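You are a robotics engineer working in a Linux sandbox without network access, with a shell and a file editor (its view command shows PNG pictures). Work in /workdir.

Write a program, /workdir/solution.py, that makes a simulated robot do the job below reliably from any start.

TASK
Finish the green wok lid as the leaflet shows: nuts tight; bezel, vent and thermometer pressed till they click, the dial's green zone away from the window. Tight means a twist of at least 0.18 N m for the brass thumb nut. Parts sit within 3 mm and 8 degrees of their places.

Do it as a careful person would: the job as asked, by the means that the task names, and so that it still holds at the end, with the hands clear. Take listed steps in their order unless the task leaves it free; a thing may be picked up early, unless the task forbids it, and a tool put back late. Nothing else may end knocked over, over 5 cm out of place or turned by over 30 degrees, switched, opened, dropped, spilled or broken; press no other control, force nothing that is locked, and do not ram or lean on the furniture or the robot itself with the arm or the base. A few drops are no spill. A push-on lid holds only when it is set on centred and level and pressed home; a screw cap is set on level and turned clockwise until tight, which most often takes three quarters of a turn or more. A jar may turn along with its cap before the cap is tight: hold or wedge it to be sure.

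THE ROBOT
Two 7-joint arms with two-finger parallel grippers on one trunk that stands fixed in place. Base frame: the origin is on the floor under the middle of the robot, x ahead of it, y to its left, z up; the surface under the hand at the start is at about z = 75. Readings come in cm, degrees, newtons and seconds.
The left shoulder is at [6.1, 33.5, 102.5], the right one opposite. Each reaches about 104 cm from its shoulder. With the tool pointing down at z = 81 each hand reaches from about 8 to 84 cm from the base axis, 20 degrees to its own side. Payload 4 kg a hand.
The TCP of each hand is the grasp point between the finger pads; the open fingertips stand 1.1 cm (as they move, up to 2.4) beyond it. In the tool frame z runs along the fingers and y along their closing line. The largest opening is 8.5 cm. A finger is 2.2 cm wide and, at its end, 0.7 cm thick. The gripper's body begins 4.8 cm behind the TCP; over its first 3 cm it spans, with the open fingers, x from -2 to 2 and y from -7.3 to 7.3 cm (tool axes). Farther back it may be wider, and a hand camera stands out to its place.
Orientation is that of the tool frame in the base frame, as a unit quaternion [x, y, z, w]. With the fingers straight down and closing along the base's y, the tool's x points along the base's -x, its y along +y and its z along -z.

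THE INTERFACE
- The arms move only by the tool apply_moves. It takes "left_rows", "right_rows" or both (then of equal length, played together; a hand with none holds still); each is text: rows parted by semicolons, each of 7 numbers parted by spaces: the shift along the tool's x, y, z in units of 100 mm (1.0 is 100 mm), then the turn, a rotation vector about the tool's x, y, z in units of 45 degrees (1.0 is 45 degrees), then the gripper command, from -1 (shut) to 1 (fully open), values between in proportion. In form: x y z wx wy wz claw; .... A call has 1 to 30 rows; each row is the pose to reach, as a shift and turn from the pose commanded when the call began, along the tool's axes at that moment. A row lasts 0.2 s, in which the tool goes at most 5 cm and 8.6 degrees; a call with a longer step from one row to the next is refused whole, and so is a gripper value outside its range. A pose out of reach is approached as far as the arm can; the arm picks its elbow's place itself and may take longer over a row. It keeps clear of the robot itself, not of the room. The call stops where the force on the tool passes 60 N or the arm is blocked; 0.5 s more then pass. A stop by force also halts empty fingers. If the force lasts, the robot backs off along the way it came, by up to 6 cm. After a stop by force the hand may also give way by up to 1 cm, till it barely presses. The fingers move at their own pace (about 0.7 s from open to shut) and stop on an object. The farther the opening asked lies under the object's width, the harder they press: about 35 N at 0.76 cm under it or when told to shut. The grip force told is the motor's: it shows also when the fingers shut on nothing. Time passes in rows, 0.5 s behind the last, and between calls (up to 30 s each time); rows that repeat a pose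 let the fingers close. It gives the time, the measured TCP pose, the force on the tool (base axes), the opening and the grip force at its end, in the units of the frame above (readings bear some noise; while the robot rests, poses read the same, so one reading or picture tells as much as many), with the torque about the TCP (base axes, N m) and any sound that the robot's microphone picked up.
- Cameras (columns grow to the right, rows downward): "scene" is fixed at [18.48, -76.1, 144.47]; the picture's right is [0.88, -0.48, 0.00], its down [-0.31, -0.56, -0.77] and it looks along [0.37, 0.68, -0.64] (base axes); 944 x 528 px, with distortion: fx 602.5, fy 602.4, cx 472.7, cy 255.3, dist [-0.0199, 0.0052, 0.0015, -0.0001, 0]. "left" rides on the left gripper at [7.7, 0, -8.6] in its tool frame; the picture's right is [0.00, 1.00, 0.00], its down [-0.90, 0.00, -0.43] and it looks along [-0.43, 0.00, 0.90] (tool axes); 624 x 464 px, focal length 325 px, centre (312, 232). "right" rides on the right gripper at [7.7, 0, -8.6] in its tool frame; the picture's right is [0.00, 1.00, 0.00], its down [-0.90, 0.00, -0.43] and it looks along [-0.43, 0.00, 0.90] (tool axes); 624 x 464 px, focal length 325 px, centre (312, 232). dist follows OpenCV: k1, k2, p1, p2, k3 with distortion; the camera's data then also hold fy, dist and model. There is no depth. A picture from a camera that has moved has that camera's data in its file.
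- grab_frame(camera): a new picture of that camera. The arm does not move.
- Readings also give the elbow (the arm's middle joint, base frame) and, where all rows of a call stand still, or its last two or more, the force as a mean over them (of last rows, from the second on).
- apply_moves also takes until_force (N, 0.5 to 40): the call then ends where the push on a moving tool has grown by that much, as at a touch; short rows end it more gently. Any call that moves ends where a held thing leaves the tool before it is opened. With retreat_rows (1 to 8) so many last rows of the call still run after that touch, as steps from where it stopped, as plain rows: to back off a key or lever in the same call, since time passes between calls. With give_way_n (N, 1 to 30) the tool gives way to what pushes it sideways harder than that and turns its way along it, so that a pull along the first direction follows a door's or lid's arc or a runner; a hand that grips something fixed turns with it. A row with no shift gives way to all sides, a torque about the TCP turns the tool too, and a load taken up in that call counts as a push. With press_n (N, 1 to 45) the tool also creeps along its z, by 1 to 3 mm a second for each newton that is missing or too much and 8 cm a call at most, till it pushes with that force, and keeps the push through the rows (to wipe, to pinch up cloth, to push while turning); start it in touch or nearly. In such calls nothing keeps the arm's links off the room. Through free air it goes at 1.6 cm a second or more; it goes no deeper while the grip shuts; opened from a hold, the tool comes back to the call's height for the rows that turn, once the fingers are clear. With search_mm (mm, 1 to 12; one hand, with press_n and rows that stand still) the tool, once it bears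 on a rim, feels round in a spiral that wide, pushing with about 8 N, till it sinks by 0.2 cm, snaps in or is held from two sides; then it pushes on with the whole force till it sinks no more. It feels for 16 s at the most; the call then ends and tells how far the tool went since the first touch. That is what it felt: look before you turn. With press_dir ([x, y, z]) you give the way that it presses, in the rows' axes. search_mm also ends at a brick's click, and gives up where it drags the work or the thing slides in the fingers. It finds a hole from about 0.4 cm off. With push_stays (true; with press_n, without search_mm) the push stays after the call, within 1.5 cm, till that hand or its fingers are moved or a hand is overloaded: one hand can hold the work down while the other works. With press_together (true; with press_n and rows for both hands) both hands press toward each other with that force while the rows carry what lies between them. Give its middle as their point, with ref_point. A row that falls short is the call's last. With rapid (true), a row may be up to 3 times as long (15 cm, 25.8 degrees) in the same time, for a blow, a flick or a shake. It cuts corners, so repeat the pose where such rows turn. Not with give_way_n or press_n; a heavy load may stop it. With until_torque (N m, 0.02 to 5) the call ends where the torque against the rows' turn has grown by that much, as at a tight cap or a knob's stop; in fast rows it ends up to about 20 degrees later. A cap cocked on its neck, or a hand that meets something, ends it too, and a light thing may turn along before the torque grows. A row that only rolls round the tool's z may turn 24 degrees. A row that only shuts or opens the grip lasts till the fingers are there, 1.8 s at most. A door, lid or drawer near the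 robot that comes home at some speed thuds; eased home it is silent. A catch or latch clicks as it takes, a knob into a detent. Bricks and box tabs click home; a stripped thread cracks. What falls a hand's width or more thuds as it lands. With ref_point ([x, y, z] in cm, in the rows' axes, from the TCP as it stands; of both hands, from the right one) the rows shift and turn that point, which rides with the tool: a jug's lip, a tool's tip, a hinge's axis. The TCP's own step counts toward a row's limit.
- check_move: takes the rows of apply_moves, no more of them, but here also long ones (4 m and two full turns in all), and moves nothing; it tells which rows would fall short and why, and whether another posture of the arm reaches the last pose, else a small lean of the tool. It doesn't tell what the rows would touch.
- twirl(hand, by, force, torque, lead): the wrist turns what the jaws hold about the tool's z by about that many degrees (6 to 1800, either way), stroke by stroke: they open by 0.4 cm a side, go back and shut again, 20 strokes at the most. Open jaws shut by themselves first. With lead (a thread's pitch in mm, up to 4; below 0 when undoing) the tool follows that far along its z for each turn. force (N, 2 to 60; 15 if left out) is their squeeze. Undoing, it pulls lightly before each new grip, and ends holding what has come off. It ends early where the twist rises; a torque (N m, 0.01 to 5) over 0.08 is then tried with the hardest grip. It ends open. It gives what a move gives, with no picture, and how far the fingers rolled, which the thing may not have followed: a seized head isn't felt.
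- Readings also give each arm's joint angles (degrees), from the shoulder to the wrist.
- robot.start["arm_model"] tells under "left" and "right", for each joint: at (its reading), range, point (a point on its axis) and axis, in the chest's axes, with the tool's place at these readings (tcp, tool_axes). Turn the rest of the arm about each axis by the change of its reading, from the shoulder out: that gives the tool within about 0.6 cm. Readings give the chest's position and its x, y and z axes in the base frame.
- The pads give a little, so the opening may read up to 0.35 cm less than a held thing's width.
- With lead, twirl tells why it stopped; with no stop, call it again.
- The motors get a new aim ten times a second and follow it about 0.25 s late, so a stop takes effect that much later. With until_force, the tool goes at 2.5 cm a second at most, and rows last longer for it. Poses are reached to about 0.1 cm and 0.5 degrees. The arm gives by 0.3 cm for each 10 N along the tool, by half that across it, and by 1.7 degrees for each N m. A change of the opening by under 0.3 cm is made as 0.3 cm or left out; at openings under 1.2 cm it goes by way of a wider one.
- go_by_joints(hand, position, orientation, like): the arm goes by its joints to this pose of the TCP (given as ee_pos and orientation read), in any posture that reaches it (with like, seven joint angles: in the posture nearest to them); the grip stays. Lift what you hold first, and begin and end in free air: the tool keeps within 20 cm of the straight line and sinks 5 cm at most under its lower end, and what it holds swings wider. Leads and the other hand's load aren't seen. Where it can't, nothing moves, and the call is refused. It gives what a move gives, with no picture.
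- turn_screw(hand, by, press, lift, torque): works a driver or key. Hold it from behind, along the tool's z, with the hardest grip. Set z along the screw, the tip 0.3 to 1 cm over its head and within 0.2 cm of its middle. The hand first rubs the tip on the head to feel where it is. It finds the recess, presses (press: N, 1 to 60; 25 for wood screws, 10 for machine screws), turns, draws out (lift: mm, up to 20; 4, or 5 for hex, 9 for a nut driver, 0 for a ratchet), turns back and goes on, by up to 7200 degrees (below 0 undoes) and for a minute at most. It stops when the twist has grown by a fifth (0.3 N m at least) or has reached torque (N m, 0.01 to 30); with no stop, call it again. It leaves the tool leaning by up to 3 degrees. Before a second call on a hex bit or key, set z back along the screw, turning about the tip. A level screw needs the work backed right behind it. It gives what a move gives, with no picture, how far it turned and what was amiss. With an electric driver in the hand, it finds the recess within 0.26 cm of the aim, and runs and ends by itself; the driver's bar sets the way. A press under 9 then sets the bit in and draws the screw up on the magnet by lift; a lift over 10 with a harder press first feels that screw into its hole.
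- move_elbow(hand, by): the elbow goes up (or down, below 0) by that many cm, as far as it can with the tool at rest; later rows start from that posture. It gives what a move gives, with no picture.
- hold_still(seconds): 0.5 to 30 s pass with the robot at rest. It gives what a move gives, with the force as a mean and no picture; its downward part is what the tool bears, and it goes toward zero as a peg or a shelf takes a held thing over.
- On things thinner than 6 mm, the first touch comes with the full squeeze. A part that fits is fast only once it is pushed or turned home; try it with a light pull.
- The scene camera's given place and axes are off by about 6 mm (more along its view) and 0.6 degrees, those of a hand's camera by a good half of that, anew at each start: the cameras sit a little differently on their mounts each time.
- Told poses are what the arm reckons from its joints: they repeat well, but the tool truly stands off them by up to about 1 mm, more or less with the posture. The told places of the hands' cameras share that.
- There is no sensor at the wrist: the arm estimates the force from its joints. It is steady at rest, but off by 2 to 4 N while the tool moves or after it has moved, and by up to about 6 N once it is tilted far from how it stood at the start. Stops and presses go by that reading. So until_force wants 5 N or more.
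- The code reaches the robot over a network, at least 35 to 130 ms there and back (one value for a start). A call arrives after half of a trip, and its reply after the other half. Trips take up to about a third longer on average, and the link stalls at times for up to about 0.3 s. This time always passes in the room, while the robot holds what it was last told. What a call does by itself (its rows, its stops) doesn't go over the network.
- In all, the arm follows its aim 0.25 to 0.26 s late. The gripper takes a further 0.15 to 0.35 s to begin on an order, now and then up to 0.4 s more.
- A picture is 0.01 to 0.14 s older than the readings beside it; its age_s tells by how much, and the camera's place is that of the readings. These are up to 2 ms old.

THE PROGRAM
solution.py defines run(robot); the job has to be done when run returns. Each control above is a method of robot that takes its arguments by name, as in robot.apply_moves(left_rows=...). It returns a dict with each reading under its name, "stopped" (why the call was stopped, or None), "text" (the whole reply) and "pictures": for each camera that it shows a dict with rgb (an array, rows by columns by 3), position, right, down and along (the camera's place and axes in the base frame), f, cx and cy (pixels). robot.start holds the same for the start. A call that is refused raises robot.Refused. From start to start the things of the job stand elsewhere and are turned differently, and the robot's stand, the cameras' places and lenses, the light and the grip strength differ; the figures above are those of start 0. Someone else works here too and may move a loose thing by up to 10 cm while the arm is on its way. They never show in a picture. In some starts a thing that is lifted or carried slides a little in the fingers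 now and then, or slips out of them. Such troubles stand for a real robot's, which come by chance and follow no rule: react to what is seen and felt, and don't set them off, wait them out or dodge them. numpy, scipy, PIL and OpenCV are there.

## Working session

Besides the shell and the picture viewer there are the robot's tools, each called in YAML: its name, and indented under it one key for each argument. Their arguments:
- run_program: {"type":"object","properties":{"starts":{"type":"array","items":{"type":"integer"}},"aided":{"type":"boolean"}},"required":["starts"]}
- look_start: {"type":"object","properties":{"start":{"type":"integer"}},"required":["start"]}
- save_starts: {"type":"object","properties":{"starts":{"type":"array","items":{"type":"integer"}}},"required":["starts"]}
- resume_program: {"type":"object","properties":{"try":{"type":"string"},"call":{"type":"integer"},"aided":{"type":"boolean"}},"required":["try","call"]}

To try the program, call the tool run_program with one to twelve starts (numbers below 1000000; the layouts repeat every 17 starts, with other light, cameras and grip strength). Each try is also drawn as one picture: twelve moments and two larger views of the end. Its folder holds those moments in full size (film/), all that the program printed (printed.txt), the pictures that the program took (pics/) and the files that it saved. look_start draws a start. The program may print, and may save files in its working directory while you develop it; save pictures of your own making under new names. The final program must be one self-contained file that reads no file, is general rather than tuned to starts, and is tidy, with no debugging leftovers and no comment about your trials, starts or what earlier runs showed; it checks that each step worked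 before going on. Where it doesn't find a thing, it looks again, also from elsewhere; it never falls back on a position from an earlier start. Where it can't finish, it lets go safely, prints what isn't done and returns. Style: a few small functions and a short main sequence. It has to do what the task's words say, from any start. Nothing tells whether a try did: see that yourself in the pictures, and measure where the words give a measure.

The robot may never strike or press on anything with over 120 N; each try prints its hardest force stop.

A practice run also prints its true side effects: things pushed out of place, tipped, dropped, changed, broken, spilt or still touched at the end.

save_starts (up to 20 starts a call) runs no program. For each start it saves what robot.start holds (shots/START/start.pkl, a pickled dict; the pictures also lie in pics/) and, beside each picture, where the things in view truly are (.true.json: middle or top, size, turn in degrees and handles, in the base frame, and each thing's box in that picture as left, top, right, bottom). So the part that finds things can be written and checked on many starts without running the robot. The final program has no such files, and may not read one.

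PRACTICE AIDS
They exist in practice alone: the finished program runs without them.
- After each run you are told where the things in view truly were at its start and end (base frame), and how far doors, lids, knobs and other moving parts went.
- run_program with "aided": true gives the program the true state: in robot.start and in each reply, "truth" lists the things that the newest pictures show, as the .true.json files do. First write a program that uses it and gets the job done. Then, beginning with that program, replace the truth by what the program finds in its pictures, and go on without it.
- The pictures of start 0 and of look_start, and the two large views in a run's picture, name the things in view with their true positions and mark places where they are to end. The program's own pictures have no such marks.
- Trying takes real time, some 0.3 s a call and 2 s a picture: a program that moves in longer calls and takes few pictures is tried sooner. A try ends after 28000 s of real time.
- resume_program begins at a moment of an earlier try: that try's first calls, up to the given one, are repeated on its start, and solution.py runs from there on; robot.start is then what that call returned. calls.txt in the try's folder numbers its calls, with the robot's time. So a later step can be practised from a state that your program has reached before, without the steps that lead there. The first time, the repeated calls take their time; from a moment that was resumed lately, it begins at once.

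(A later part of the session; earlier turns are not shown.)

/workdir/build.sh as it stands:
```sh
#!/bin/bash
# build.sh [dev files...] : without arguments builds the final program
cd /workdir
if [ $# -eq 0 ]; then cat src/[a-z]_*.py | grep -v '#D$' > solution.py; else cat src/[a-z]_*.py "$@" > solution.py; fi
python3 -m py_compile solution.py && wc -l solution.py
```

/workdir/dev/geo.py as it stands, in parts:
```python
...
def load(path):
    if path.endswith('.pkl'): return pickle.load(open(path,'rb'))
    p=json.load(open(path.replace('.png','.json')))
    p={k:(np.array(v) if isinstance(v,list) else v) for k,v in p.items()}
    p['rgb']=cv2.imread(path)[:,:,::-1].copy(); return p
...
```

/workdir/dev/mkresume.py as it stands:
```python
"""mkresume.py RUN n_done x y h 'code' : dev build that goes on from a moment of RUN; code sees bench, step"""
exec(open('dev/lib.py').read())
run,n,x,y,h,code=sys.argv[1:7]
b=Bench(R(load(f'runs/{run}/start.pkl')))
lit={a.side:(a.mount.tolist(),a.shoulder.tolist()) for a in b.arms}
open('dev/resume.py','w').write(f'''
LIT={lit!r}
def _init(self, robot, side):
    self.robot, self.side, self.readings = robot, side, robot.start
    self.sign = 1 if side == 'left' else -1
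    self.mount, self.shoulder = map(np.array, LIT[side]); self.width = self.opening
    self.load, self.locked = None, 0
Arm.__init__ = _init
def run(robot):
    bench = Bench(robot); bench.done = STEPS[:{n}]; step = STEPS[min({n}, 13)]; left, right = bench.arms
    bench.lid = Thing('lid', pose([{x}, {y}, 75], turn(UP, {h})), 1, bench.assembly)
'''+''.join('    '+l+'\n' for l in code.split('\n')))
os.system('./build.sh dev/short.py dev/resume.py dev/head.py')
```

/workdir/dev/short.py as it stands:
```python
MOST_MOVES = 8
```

```bash
cd /workdir; ./lg 012_start0 1 3000 200 | grep -E "#38[0-4] " | cut -c1-200; python3 dev/mkresume.py 012_start0 13 67.6 -5.3 -89 'arm = min(bench.arms, key=lambda a: distance(a.tool, bench.lid.where))
for t in 0.25, 0.3, 0.35, 0.45, 0.6, 0.8:
    print(t, arm.call("twirl", hand=arm.side, by=90, force=15, torque=t, lead=1.0), arm.readings["text"].partition("fingers rolled")[2][:60].replace("\n"," "), "heard" in arm.readings["text"])
    arm.width = arm.opening
    v = arm.look()
    try:
        bench.follow_lid([v]); print(fmt(bench.lid.where), [(x["name"][:5], x["yaw"]) for x in robot.last if "thumb" in x["name"] or "green wok" in x["name"]])
    except Setback as e: print(e)'
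```

```text
 #380 t1040 twirl hand=right by=720 force=15 torque=0.25 lead=1.0 [ 67.63 -10.46 87.57] F [1. 2. 2.] Tz 0.02 w3.75/0 | fingers rolled: 720.0 strokes: 5
 #381 t1100 twirl hand=right by=720 force=15 torque=0.25 lead=1.0 [ 67.57 -10.54 87.45] F [-1. 1. -0.] Tz 0.02 w3.75/0 | fingers rolled: 720.0 strokes: 5
 #382 t1121 twirl hand=right by=720 force=15 torque=0.25 lead=1.0 [ 67.53 -10.55 87.35] F [1. 3. 1.] Tz 0.04 w3.75/0 | the twist at the wrist rose to the torque asked for fingers rolled: 11.0 strokes:
 #383 t1122 right=3 [ 67.52 -10.56 91.73] F [1. 2. 0.] Tz -0.06 w3.75/0 | 
 #384 look right v106
1625 solution.py
```

```bash
cd /workdir && ls && cat build.sh && wc -l src/*
```

```text
__pycache__
build.sh
dev
lg
lgx
pics
runs
shots
solution.py
src
src_old1
start0
v
#!/bin/bash
# build.sh [dev files...] : without arguments builds the final program
cd /workdir
if [ $# -eq 0 ]; then cat src/[a-z]_*.py | grep -v '#D$' > solution.py; else cat src/[a-z]_*.py "$@" > solution.py; fi
python3 -m py_compile solution.py && wc -l solution.py
   88 src/a_geom.py
  221 src/b_shapes.py
  184 src/c_camera.py
   53 src/d_room.py
  162 src/e_arm.py
  170 src/f_plan.py
  185 src/g_sight.py
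  132 src/h_bench.py
  373 src/i_work.py
 1568 total
```

```bash
cd /workdir && tail -40 solution.py
```

```text
        try:
            bench.follow_lid([v]); print(fmt(bench.lid.where), [(x["name"][:5], x["yaw"]) for x in robot.last if "thumb" in x["name"] or "green wok" in x["name"]])
        except Setback as e: print(e)
import pickle, time
np.set_printoptions(precision=2, suppress=True, linewidth=200)
LOG = open('log.txt', 'w', buffering=1)
VIEWS = open('views.pkl', 'wb')
NV = [0]
def note(*a):
    print(*a, file=LOG)
def fmt(T): return '%s ax%s h%.1f' % (T[:3, 3], T[:2, 2] * 57.3, heading(T[:3, 0]))
class Proxy:
    def __init__(s, robot):
        s.r, s.start, s.Refused, s.truth, s.n = robot, robot.start, robot.Refused, {}, 0
        s.seen(robot.start)
        pickle.dump({k: v for k, v in robot.start.items()}, open('start.pkl', 'wb'))
    def seen(s, r):
        if r.get('truth'): s.last = r['truth']
    def __getattr__(s, name):
        def f(**kw):
            s.n += 1
            r = getattr(s.r, name)(**kw); s.seen(r)
            side = kw.get('hand') or kw.get('camera') or ('left' if 'left_rows' in kw else 'right')
            o = {k: (v.count(';') + 1 if k.endswith('rows') and isinstance(v, str) else np.round(v, 2).tolist() if isinstance(v, (list, float)) else v) for k, v in kw.items()}
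            if name == 'grab_frame': note('  #%d look %s v%d' % (s.n, side, NV[0])); return r
            if side + '_ee_pos' not in r: note('  #%d' % s.n, name, r['text'][:300]); return r
            g = lambda k: np.array(r[side + '_' + k])
            extra = [l for l in r['text'].split('\n') if l and not l.startswith(('left_', 'right_', 'time', 'chest', 'truth'))]
            note('  #%d t%.0f' % (s.n, r['time']), name[:5], *['%s=%s' % kv for kv in o.items() if kv[0] not in ('position', 'orientation')], g('ee_pos'), 'F', g('contact_force').round(0), 'Tz %.2f' % g('torque')[2], 'w%.2f/%.0f' % (g('opening'), g('grasp_force')), 'q', g('joint angles').round(0).astype(int), '|', r['stopped'] or '', ' '.join(extra)[:400])
            return r
        return f
_look = Arm.look
def look(self):
    v = _look(self); v.index = NV[0]; NV[0] += 1
    pickle.dump(dict(call=self.robot.n, side=self.side, tool=v.tool, mount=v.mount, opening=v.opening, f=v.focal, c=v.centre, load=self.load and (self.load.name, self.load.held), truth=getattr(self.robot, 'last', None)), VIEWS); VIEWS.flush()
    return v
Arm.look = look
_run = run
def run(robot):
    _run(Proxy(robot))
```

```bash
cd /workdir && grep -n "def run" -A22 solution.py | tail -50 | head -40; cat src/i_work.py
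```

```text
1557:def run(robot):
1558-    bench = Bench(robot)
1559-    try:
1560-        for arm in bench.arms:
1561-            arm.unwind()
1562-        for step in STEPS:
1563-            if not mount(bench, step):
1564-                give_up(bench, step)
1565-                break
1566-        bench.park()
1567-    except Setback as setback:
1568-        print(f'Stopped, as {setback}. Not done:', ', '.join(bench.wanted) or 'moving the hands clear')
1569-MOST_MOVES = 8
1570-
1571-LIT={'left': ([[-3.054228399526177e-07, -0.9016781710169044, -0.4324077657853947, 7.229909696892127], [0.9999996765360678, -0.00034806880183137597, 0.0007251040399626224, -0.02295091650864349], [-0.0008043181374899708, -0.4324076256956151, 0.9016778794628457, -8.046067221315623], [0.0, 0.0, 0.0, 1.0]], [6.066588, 33.522428000000005, 102.47]), 'right': ([[-0.0011105583914930788, -0.9029425683091817, -0.429759799184706, 7.729486123742441], [0.9999991072652037, -0.001322105806133487, 0.00019366216259776695, -0.15809507094035982], [-0.0007430537362251989, -0.42975920045003924, 0.902943230496629, -8.937914341961653], [0.0, 0.0, 0.0, 1.0]], [5.923412, -33.537639999999996, 102.47])}
1572-def _init(self, robot, side):
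1573-    self.robot, self.side, self.readings = robot, side, robot.start
1574-    self.sign = 1 if side == 'left' else -1
1575-    self.mount, self.shoulder = map(np.array, LIT[side]); self.width = self.opening
1576-    self.load, self.locked = None, 0
1577-Arm.__init__ = _init
1578:def run(robot):
1579-    bench = Bench(robot); bench.done = STEPS[:13]; step = STEPS[min(13, 13)]; left, right = bench.arms
1580-    bench.lid = Thing('lid', pose([67.6, -5.3, 75], turn(UP, -89)), 1, bench.assembly)
1581-    arm = min(bench.arms, key=lambda a: distance(a.tool, bench.lid.where))
1582-    for t in 0.25, 0.3, 0.35, 0.45, 0.6, 0.8:
1583-        print(t, arm.call("twirl", hand=arm.side, by=90, force=15, torque=t, lead=1.0), arm.readings["text"].partition("fingers rolled")[2][:60].replace("\n"," "), "heard" in arm.readings["text"])
1584-        arm.width = arm.opening
1585-        v = arm.look()
1586-        try:
1587-            bench.follow_lid([v]); print(fmt(bench.lid.where), [(x["name"][:5], x["yaw"]) for x in robot.last if "thumb" in x["name"] or "green wok" in x["name"]])
1588-        except Setback as e: print(e)
1589-import pickle, time
1590-np.set_printoptions(precision=2, suppress=True, linewidth=200)
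1591-LOG = open('log.txt', 'w', buffering=1)
1592-VIEWS = open('views.pkl', 'wb')
1593-NV = [0]
1594-def note(*a):
1595-    print(*a, file=LOG)
1596-def fmt(T): return '%s ax%s h%.1f' % (T[:3, 3], T[:2, 2] * 57.3, heading(T[:3, 0]))


# ---------------------------------------------------------------- taking a part

def sighted(bench, arm, part):
    """The part, measured once more from where the hand is."""
    others = bench.things(but=part)
    near = Surroundings(part.name, part.middle, [arm.look()], others)
    fits = [refined(where, near, others, loose=3 < tilt(where) < 177) for where in (part.where, near.match(part.where).where)]
    seen = max(fits, key=lambda found: found.score)
    note('sighted %.2f' % seen.score, seen.where[:3, 3] - part.where[:3, 3], fmt(seen.where))  #D
    if seen.score < RECOGNISED or distance(seen.where, part.where) > 1:
        raise Setback(f'the {part.name} is not where it was')
    return seen


def inspect_load(arm):
    """Measures how the part sits in the fingers, where it may have slid or tipped. Gives the picture."""
    load, view = arm.load, arm.look()
    axis = view.tool[:3, :3] @ load.held[:3, 2]
    across = unit(np.cross(view.tool[:3, 1], axis))
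    roll = 4 if load.shape.long or KINDS[load.name].wall else 0.5
    slack = [0.25, 0.03, 0.12, roll, 3, 4 if load.name == 'thermometer' else 0.3]
    tips, view.held, fits = pose([0, 0, fingertip(load.width) - 0.4]), [], []
    for x, z, pitch in itertools.product((0, -0.4, 0.4), (0, 0.4), (0, -12, 12)):
        guess = view.tool @ tips @ pose([x, 0, z], turn([0, 1, 0], pitch)) @ inverse(tips) @ load.held
        where, met = fit(load.shape, guess, [view], slack, (5, 4, 3, 2, 2), np.c_[across, np.cross(axis, across), axis])
        fits.append(Thing(load.name, where, met + 0.2 * (not fits)))
        if fits[0].score > WELL_MET + 0.2:
            break
    view.held = [max(fits, key=lambda part: part.score)]
    old = load.held  #D
    load.held = inverse(view.tool) @ view.held[0].where
    note('held', load.name, 'met %.2f' % (fits[0].score - .2), 'best %d %.2f' % (fits.index(view.held[0]), max([0] + [f.score for f in fits[1:]])), 'moved', load.held[:3, 3] - old[:3, 3], Rotation.from_matrix(load.held[:3, :3] @ old[:3, :3].T).as_rotvec(degrees=True), 'w', arm.opening)  #D
    return view


def pick(bench, plan):
    arm, load = plan.arm, plan.load
    arm.width = load.width + CLEARANCE
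    bench.go(arm, shifted(plan.pick, 4.5 * UP))
    part = sighted(bench, arm, plan.part)
    tool = part.where @ inverse(load.held)
    if angle_between(tool[:3, 1], plan.pick[:3, 1]) > 15:
        raise Setback(f'the {part.name} has been turned')
    arm.settle(shifted(tool, 2 * UP))
    arm.lower(arm.tool[2, 3] - tool[2, 3])
    if arm.tool[2, 3] > tool[2, 3] + 0.4:
        raise Setback(f'something is in the way of the {part.name}')
    arm.open_to(0 if KINDS[load.name].locks else load.width - SQUEEZE)
    if abs(arm.opening - load.width) > 0.5:
        arm.open_to(max(arm.opening, load.width) + CLEARANCE)
        raise Setback(f'the fingers did not get the {part.name}')
    load.held[[0, 2], 3] = (inverse(arm.tool) @ part.where)[[0, 2], 3]
    arm.load = load
    bench.parts.remove(plan.part)
    arm.rise(4)
    inspect_load(arm)


def plan_fetch(bench, step):
    """The easiest way to take one of the parts that a step needs, straight to the lid if that can be done."""
    parts = [part for part in bench.parts if part.name == step.name]
    plans = []
    for part in parts:
        relief = bench.relief(but=part)
        ways = (plan_move(bench.arms, relief, part, goal) for goal in goals(step, bench.lid, relief, tilt(part.where)))
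        plan = next(filter(None, ways), None)
        if plan:
            plans.append(replace(plan, cost=plan.cost + 50 * (plan.goal.step is not step) + 100 * (part.score < SURE)))
    if not plans:
        raise Setback(f'the {step.name} cannot be taken' if parts else f'the {step.name} is not to be seen')
    return cheapest(plans)


def fetch(bench, step):
    plan = plan_fetch(bench, step)
    while not plan.part.sure:
        bench.scrutinise(plan.part)
        plan = plan_fetch(bench, step)
    note('===== fetch', step.name, plan.arm.side, 'cost %.1f' % plan.cost, 'from', fmt(plan.part.where), 'held', fmt(plan.load.held), 'leans %.0f %.0f' % (leans(plan.pick), leans(plan.place)))  #D
    pick(bench, plan)
    return plan.arm


# ---------------------------------------------------------------- setting it

TWIST = 0.25         # N m, for the nuts
PUSHES = 33, 40      # N, for the parts that click


def route(bench, arm, step):
    """Where the part in the fingers goes: onto the lid if it is held well for that, else onto the table."""
    relief, load = bench.relief(), arm.load
    options = [goal for goal in goals(step, bench.lid, relief, 360) if not goal.step or load.misses < 2]
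    options.append(replace(table_goal(load.name, 180 - tilt(load.held), relief), drop=1.5))
    plan = next(filter(None, (cheapest([plan_place(arm, relief, load, goal)]) for goal in options)), None)
    if not plan:
        raise Setback(f'there is no room for the {load.name}')
    note('route', 'seat' if plan.goal.step is step else 'hole' if plan.goal.step else 'table', 'cost %.1f drop %.2f lean %.0f' % (plan.cost, plan.drop, leans(plan.place)))  #D
    return plan


def release(arm):
    """Lets go. Gives the part as it was left."""
    load, arm.load = arm.load, None
    part = Thing(load.name, arm.tool @ load.held, SURE)
    arm.open_to(load.width + CLEARANCE)
    return part


def set_down(bench, plan):
    arm, where = plan.arm, plan.place @ plan.load.held
    bench.go(arm, shifted(plan.place, (plan.drop + 3) * UP))
    inspect_load(arm)
    arm.settle(shifted(where @ inverse(arm.load.held), (plan.drop + 1) * UP))
    arm.lower(1.3, stride=0.15)
    bench.parts.append(release(arm))
    arm.rise(4)


def seating_pose(bench, plan):
    """The tool's pose that has the load on its seat, by the latest measurements of both."""
    held = plan.arm.load.held
    seat, planned = levelled(plan.goal.step.on(bench.lid)), levelled(plan.place @ held)
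    if plan.load.shape.long:
        seat = seat @ pose(axes=turn(UP, 180 * (seat[:3, 0] @ planned[:3, 0] < 0)))
    elif not plan.goal.keyed:
        seat[:3, :3] = planned[:3, :3]
    return seat @ inverse(held)


def line_up(bench, plan):
    """Brings the load to just above its place. Gives the tool's pose that seats it, or None if it has slid too far."""
    arm, step = plan.arm, plan.goal.step
    high = max(step.entry + 3.3, STUD_TOP + 1) - step.seat
    bench.go(arm, shifted(plan.place, high * UP) @ pose([0, 3 * plan.load.shape.long, 0]))
    for above in 1.4, 0.4:
        view = inspect_load(arm)
        if above > 1 or not plan.load.shape.long:
            bench.follow_lid([view])
        tool = seating_pose(bench, plan)
        if angle_between(tool[:3, 2], plan.place[:3, 2]) > 7 or not suits(arm.load, plan.goal):
            return None
        arm.settle(shifted(tool, (step.depth + above) * UP))
    return tool


def enter(plan, tool):
    """Lowers the load, and feels for the way on wherever it bears on a rim. Tells whether it went in."""
    arm, step = plan.arm, plan.goal.step
    enough = plan.drop + KINDS[step.name].proud

    def left():
        return arm.tool[2, 3] - tool[2, 3]

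    arm.lower(left() - plan.drop + 0.2)
    note('after lower: left %.2f' % left(), 'lateral', (arm.tool - tool)[:2, 3])  #D
    for _ in range(2):
        if left() > enough:
            arm.play(np.array([arm.tool] * 5), press_n=10, search_mm=3, press_dir=(-UP @ arm.tool[:3, :3]).tolist())
            note('after search: left %.2f' % left(), 'lateral', (arm.tool - tool)[:2, 3])  #D
        if left() < enough + 0.3:
            return True
    return left() < step.depth - 1.5


def tighten(arm):
    """Screws down the nut between the fingers until the twist is reached."""
    for _ in range(6):
        stopped = arm.call('twirl', hand=arm.side, by=720, force=15, torque=TWIST, lead=1.0)
        arm.width = arm.opening
        if stopped:
            arm.locked = int('torque' in stopped)
            break


def insert(bench, plan, step):
    """Sets the load on the lid, and pushes or screws it home if that is its own place. Tells whether it is there."""
    arm, load = plan.arm, plan.load
    tool = line_up(bench, plan)
    if tool is None or not enter(plan, tool):
        load.misses += 1
        arm.rise(3)
        return False
    if step.name == 'nut':
        arm.load = None
        tighten(arm)
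    else:
        if KINDS[step.name].locks and plan.goal.step is step:
            arm.push(arm.tool[2, 3] - tool[2, 3], PUSHES[0])
            note('after push: left %.2f' % (arm.tool - tool)[2, 3], arm.locked > 0)  #D
        release(arm)
    arm.rise(load.shape.height + 3)
    return True


# ---------------------------------------------------------------- making sure that it is home

def seen_in_place(bench, step, views):
    """The part as it shows on its seat, or above it and perhaps cocked."""
    bench.follow_lid(views, [Thing(step.name, step.on(bench.lid))])
    shape, seat, dial = SHAPES[step.name], step.on(bench.lid), step.name == 'thermometer'
    found = []
    for tips in [np.eye(3)], [turn(turn(UP, angle)[0], 11) for angle in range(0, 360, 45)]:
        for gap, tip in itertools.product(np.arange(0, step.depth + 0.4, 0.3), tips):
            pivot = min(step.depth, gap + shape.height / 2)
            where = seat @ pose(pivot * UP, tip) @ pose((gap - pivot) * UP)
            where, met = fit(shape, dial_turned(where, views) if dial else where, views,
                             [0.06, 0.06, 0.15, 3, 3, 5 if dial else 0.3], others=[bench.lid])
            found.append(Thing(step.name, where, met - 0.02 * gap))
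        part = max(found, key=lambda part: part.score)
        if part.score > 0.55:
            break
    colour = Surroundings(step.name, part.middle, views, [bench.lid]).match(part.where, 0).score
    note('in place? met %.2f colour %.2f' % (part.score, colour), fmt(inverse(seat) @ part.where), len(found), np.array([f.score for f in found[:8]]))  #D
    return replace(part, score=part.score + colour, sure=True)


def empty_hand_over(bench, step, gap, width, depth, pitches=range(-30, 31, 10)):
    """Brings an empty hand over a part on the lid, to take it so deep below its top. Gives the plan for that."""
    goal, relief, plans = replace(seat_goal(step, bench.lid), keyed=False), bench.relief(), []
    for arm, pitch in itertools.product(bench.arms, pitches):
        lowest_edge = pose([-0.7 * np.sign(pitch), 0, fingertip(width)], tool_axes(0, pitch).T)
        plan = plan_place(arm, relief, Load(step.name, lowest_edge @ pose((depth - SHAPES[step.name].height) * UP), width), goal)
        plans.append(replace(plan, cost=plan.cost + distance(arm.tool, plan.place) / 10))
    plan = cheapest(plans)
    if not plan:
        raise Setback(f'the hand does not get at the {step.name}')
    note('empty hand', plan.arm.side, 'cost %.1f' % plan.cost, 'lean %.0f' % (180 - tilt(plan.place)))  #D
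    plan.arm.width = width
    bench.go(plan.arm, shifted(plan.place, (gap + depth + 3) * UP))
    plan.arm.settle(shifted(plan.place, (gap + depth + 0.5) * UP))
    return plan


def drive_home(bench, step, gap, force):
    """Screws a nut down further, or pushes any other part with the fingertips. Gives a picture, and the gap it felt."""
    radius, felt = SHAPES[step.name].radius, np.inf
    if step.name == 'nut':
        arm = empty_hand_over(bench, step, gap, 2 * radius + CLEARANCE, 0.85, [0]).arm
        arm.lower(1.35)
        tighten(arm)
    else:
        width = 1.2 if step.spot in STUDS else 2 * radius - 1.5 if step.name in ('seal', 'bezel') else 0
        plan = empty_hand_over(bench, step, gap, width, 0)
        arm = plan.arm
        arm.push(gap + 0.5, force if KINDS[step.name].locks else force / 3)
        felt = arm.tool[2, 3] - plan.place[2, 3]
        note('felt %.2f' % felt)  #D
    arm.rise(4)
    return arm.look(), felt


def turn_dial(bench, step, gap, by):
    """Takes the thermometer by its rim and turns it where it stands. Gives a picture."""
    width, seat = 2 * SHAPES[step.name].radius, step.on(bench.lid)
    arm = empty_hand_over(bench, step, gap, width + CLEARANCE, 0.8).arm
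    arm.lower(1.3)
    arm.open_to(width - SQUEEZE)
    turns = [seat @ pose(axes=turn(UP, angle)) @ inverse(seat) for angle in np.linspace(0, np.clip(by, -20, 20), 8)]
    arm.play(np.array(turns + turns[-1:]) @ arm.tool, until_torque=0.5)
    arm.open_to(width + CLEARANCE)
    arm.rise(4)
    return arm.look()


def secure(bench, step, views):
    """Checks a part on the lid and helps it home. Tells whether it is; a part that has to be set anew counts as loose."""
    felt, locks, forces = np.inf, KINDS[step.name].locks, list(PUSHES)
    for _ in range(6):
        part = seen_in_place(bench, step, views)
        if part.score < FAINT:
            raise Setback(f'the {step.name} is not on its place')
        off = inverse(step.on(bench.lid)) @ part.where
        gap, twist = max(off[2, 3], 0), heading(off[:3, 0]) * (step.name == 'thermometer')
        locked = sum(arm.locked for arm in bench.arms) > 0
        down = abs(felt) < 0.3 or (gap < 0.3 + 0.3 * (locked and step.name != 'nut') and tilt(off) < 6)
        if down and (locked or not locks) and abs(twist) < 5:
            return True
        if not forces or (step.name == 'thermometer' and gap > 1.4 and (abs(twist) > 5 or tilt(off) > 6)):
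            break
        if abs(twist) > 3:
            views = [turn_dial(bench, step, gap, -twist)]
        else:
            *views, felt = drive_home(bench, step, gap, forces.pop(0))
    bench.parts = [other for other in bench.parts if distance(other.where, part.where) > 1] + [part]
    return False


def draw_lid_nearer(bench, step):
    """A nut is turned with the tool upright. Where no arm reaches that far, the lid is slid nearer by its bar."""
    tool = pose(step.on(bench.lid)[:3, 3] + 4 * UP, tool_axes(0))
    excess = min(arm.posture(tool[None])[0][0] for arm in bench.arms) - EASY_REACH
    if excess > 0:
        width, way = 2.8, [-min(excess + 1.2, 3.5), 0, 0]
        arm = empty_hand_over(bench, next(done for done in bench.done if done.name == 'bar'), 0, width + CLEARANCE, 1).arm
        arm.lower(1.5)
        arm.open_to(width - SQUEEZE)
        arm.follow(between(arm.tool, shifted(arm.tool, way), 0, 0.3))
        arm.open_to(width + CLEARANCE)
        arm.rise(5)
        bench.lid.where = shifted(bench.lid.where, way)
        bench.follow_lid([arm.look()])


# ---------------------------------------------------------------- the job

MOST_MOVES = 12


def advance(bench, step):
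    """Takes a step's part one move further. Tells whether it is home."""
    if step.name == 'nut' and not bench.holder:
        draw_lid_nearer(bench, step)
    arm = bench.holder or fetch(bench, step)
    plan = route(bench, arm, step)
    if not plan.goal.step:
        set_down(bench, plan)
        return False
    return insert(bench, plan, step) and secure(bench, step, [arm.look()])


def take_stock(bench, step):
    """Looks at everything afresh. If the step's part is not on the table, tells whether it is home on the lid."""
    bench.park()
    bench.survey()
    seat = step.on(bench.lid)
    loose = [part for part in bench.parts if part.name == step.name and part.score > SURE and distance(part.where, seat) > 1.4]
    if bench.holder or len(loose) >= bench.wanted.count(step.name):
        return False
    views = bench.views_of(apply(seat, SHAPES[step.name].middle))
    return seen_in_place(bench, step, views).score > FAINT and secure(bench, step, views)


def mount(bench, step):
    """Gets one part home, in as many moves as it takes. Tells whether it did."""
    move = advance if bench.lid else take_stock
    for arm in bench.arms:
        arm.locked = 0
    for _ in range(MOST_MOVES):
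        try:
            if move(bench, step):
                bench.tick_off(step)
                note('DONE', step.name)  #D
                return True
            move = advance
        except Setback as setback:
            print(f'{step.name}: {setback}')
            note('SETBACK', step.name, setback)  #D
            move = take_stock
    return False


def give_up(bench, step):
    print('Not done:', ', '.join(bench.wanted))
    if bench.holder:
        bench.holder.load.misses = 2
        set_down(bench, route(bench, bench.holder, step))


def run(robot):
    bench = Bench(robot)
    try:
        for arm in bench.arms:
            arm.unwind()
        for step in STEPS:
            if not mount(bench, step):
                give_up(bench, step)
                break
        bench.park()
    except Setback as setback:
        print(f'Stopped, as {setback}. Not done:', ', '.join(bench.wanted) or 'moving the hands clear')
```

resume_program:
  try: "012_start0"
  call: 382
  aided: true

```text
start 0: the program ran to its end; ended at 1224 s after 12 calls; force stops 0; side effects: none; picture: runs/014_start0/film.png
truly, at the start (base frame, cm): green wok lid middle [67.8, -6.0, 80.5], turned -88.0 degrees; orange window seal middle [57.8, 23.8, 77.0], turned -87.0 degrees; window pane middle [65.9, 23.3, 77.0], turned -90.0 degrees; heat shield middle [75.8, -31.5, 76.3], turned -90.0 degrees; beech lid bar middle [62.8, -36.2, 75.8], turned 125.0 degrees; white heat washer middle [52.8, -27.4, 75.4], turned 1.0 degrees; black lid post middle [42.7, -25.4, 76.4], turned 10.0 degrees; white heat washer middle [49.8, -3.5, 75.4], turned -142.0 degrees; black lid post middle [47.7, -43.6, 76.4], turned 78.0 degrees; window bezel middle [63.9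, 33.5, 75.6], turned 136.0 degrees; black vent grommet middle [86.7, 28.9, 75.7], turned 127.0 degrees; red steam valve middle [60.6, 7.8, 76.0], turned 119.0 degrees; lid thermometer middle [45.1, 8.2, 76.8], turned -43.0 degrees; brass thumb nut middle [53.6, -39.9, 75.7], turned 85.0 degrees; brass thumb nut middle [70.3, -24.7, 75.7], turned 132.0 degrees
truly, at the end (base frame, cm): green wok lid middle [71.9, -7.2, 80.5], turned -155.0 degrees; orange window seal middle [69.6, -2.1, 79.7], turned 179.0 degrees; window pane middle [69.5, -2.1, 80.2], turned 175.0 degrees; heat shield middle [71.9, -7.2, 80.4], turned -155.0 degrees; beech lid bar middle [71.9, -7.2, 84.2], turned 25.0 degrees; white heat washer middle [67.2, -9.4, 79.9], turned -54.0 degrees; black lid post middle [76.6, -5.1, 82.0], turned -25.0 degrees; white heat washer middle [76.7, -5.1, 79.9], turned 143.0 degrees; black lid post middle [67.2, -9.4, 82.0], turned 54.0 degrees; window bezel middle [69.6, -2.1, 80.2], turned 30.0 degrees; black vent grommet middle [77.9, -10.9, 79.6], turned 42.0 degrees; red steam valve middle [77.9, -10.9, 80.6], turned 61.0 degrees; lid thermometer middle [71.0, -13.8, 79.0], turned -156.0 degrees; brass thumb nut middle [67.2, -9.4, 85.6], turned 17.0 degrees; eye nut middle [56.3, 51.2, 77.0], turned -90.0 degrees; eye nut middle [56.3, 44.4, 77.0], turned -90.0 degrees
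0.25 the twist at the wrist rose to the torque asked for : 2.0 strokes: 2 stopped: the twist at the wrist rose to the False
[67.55 -5.36 74.95] ax[-0.1  0. ] h-89.5 [('green', -89.0), ('brass', 87.0), ('brass', 165.0)]
0.3 the twist at the wrist rose to the torque asked for : 2.0 strokes: 2 stopped: the twist at the wrist rose to the False
[67.55 -5.37 74.93] ax[-0.16  0.13] h-89.4 [('green', -89.0), ('brass', 87.0), ('brass', 160.0)]
0.35 None : 90.0 strokes: 3 False
[67.53 -6.48 75.04] ax[0.24 0.2 ] h-90.0 [('green', -104.0), ('brass', 73.0), ('brass', 79.0)]
0.45 None : 90.0 strokes: 2 False
the lid is not where it was
0.6 None : 90.0 strokes: 2 False
the lid is not where it was
0.8 None : 90.0 strokes: 2 False
the lid is not where it was
```

```bash
cd /workdir && cat > /tmp/w1.py <<'E'
import pickle,sys,glob,numpy as np
for d in sorted(glob.glob('runs/01[12]_start*')):
    f=open(d+'/views.pkl','rb'); L=[]
    try:
        while 1:
            v=pickle.load(f)
            for t in v['truth'] or []:
                if 'green wok' in t['name']: L.append((v['call'],t['yaw'],t.get('middle') or t.get('center') or t))
    except EOFError: pass
    tw=[l.strip()[:200] for l in open(d+'/log.txt') if 'twirl' in l]
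    n=[int(l.split()[0][1:]) for l in tw]
    if not n: continue
    b=[x for x in L if x[0]<n[0]][-1]
    print(d, L[0][1], b[1], L[-1][1], np.round(np.array(L[-1][2])-np.array(b[2]),2), len(n), [l.split('Tz ')[1][:5] for l in tw if 'rose' in l])
E
python3 /tmp/w1.py; grep -h twirl runs/012_start0/log.txt | cut -c1-420
```

```text
  #354 t753 twirl hand=right by=720 force=15 torque=0.25 lead=1.0 [67.74 -0.64 87.68] F [0. 2. 2.] Tz 0.13 w3.75/0 q [ 29  66  10  26  -9  89 -93] |  fingers rolled: 720.0 strokes: 5
  #355 t812 twirl hand=right by=720 force=15 torque=0.25 lead=1.0 [67.59 -0.75 87.53] F [ 0. -0. -2.] Tz 0.02 w3.75/0 q [ 29  65   9  28  -9  88 -93] |  fingers rolled: 720.0 strokes: 5
  #356 t871 twirl hand=right by=720 force=15 torque=0.25 lead=1.0 [67.59 -0.67 87.39] F [-0.  2.  0.] Tz 0.02 w3.75/0 q [ 30  64  10  31 -10  85 -93] |  fingers rolled: 720.0 strokes: 5
  #357 t884 twirl hand=right by=720 force=15 torque=0.25 lead=1.0 [67.58 -0.67 87.39] F [ 1.  0. -2.] Tz -0.02 w3.75/0 q [  30   64   14   31  -13   85 -115] | the twist at the wrist rose to the torque asked for fingers rolled: 11.0 strokes: 2 stopped: the twist at the wrist rose to the torque asked for
  #379 t981 twirl hand=right by=720 force=15 torque=0.25 lead=1.0 [ 67.66 -10.46  87.59] F [1. 0. 0.] Tz 0.00 w3.75/0 q [  28   57   22   48  -19   77 -140] |  fingers rolled: 720.0 strokes: 5
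  #380 t1040 twirl hand=right by=720 force=15 torque=0.25 lead=1.0 [ 67.63 -10.46  87.57] F [1. 2. 2.] Tz 0.02 w3.75/0 q [  29   57   25   49  -21   77 -139] |  fingers rolled: 720.0 strokes: 5
  #381 t1100 twirl hand=right by=720 force=15 torque=0.25 lead=1.0 [ 67.57 -10.54  87.45] F [-1.  1. -0.] Tz 0.02 w3.75/0 q [  30   57   26   50  -22   77 -139] |  fingers rolled: 720.0 strokes: 5
  #382 t1121 twirl hand=right by=720 force=15 torque=0.25 lead=1.0 [ 67.53 -10.55  87.35] F [1. 3. 1.] Tz 0.04 w3.75/0 q [18 56 -5 50  4 74  2] | the twist at the wrist rose to the torque asked for fingers rolled: 11.0 strokes: 2 stopped: the twist at the wrist rose to the torque asked forTraceback (most recent call last):
  File "/tmp/w1.py", line 14, in <module>
    print(d, L[0][1], b[1], L[-1][1], np.round(np.array(L[-1][2])-np.array(b[2]),2), len(n), [l.split('Tz ')[1][:5] for l in tw if 'rose' in l])
                                               ~~~~~~~~~~~~~~~~~~^~~~~~~~~~~~~~~
TypeError: unsupported operand type(s) for -: 'dict' and 'dict'
```

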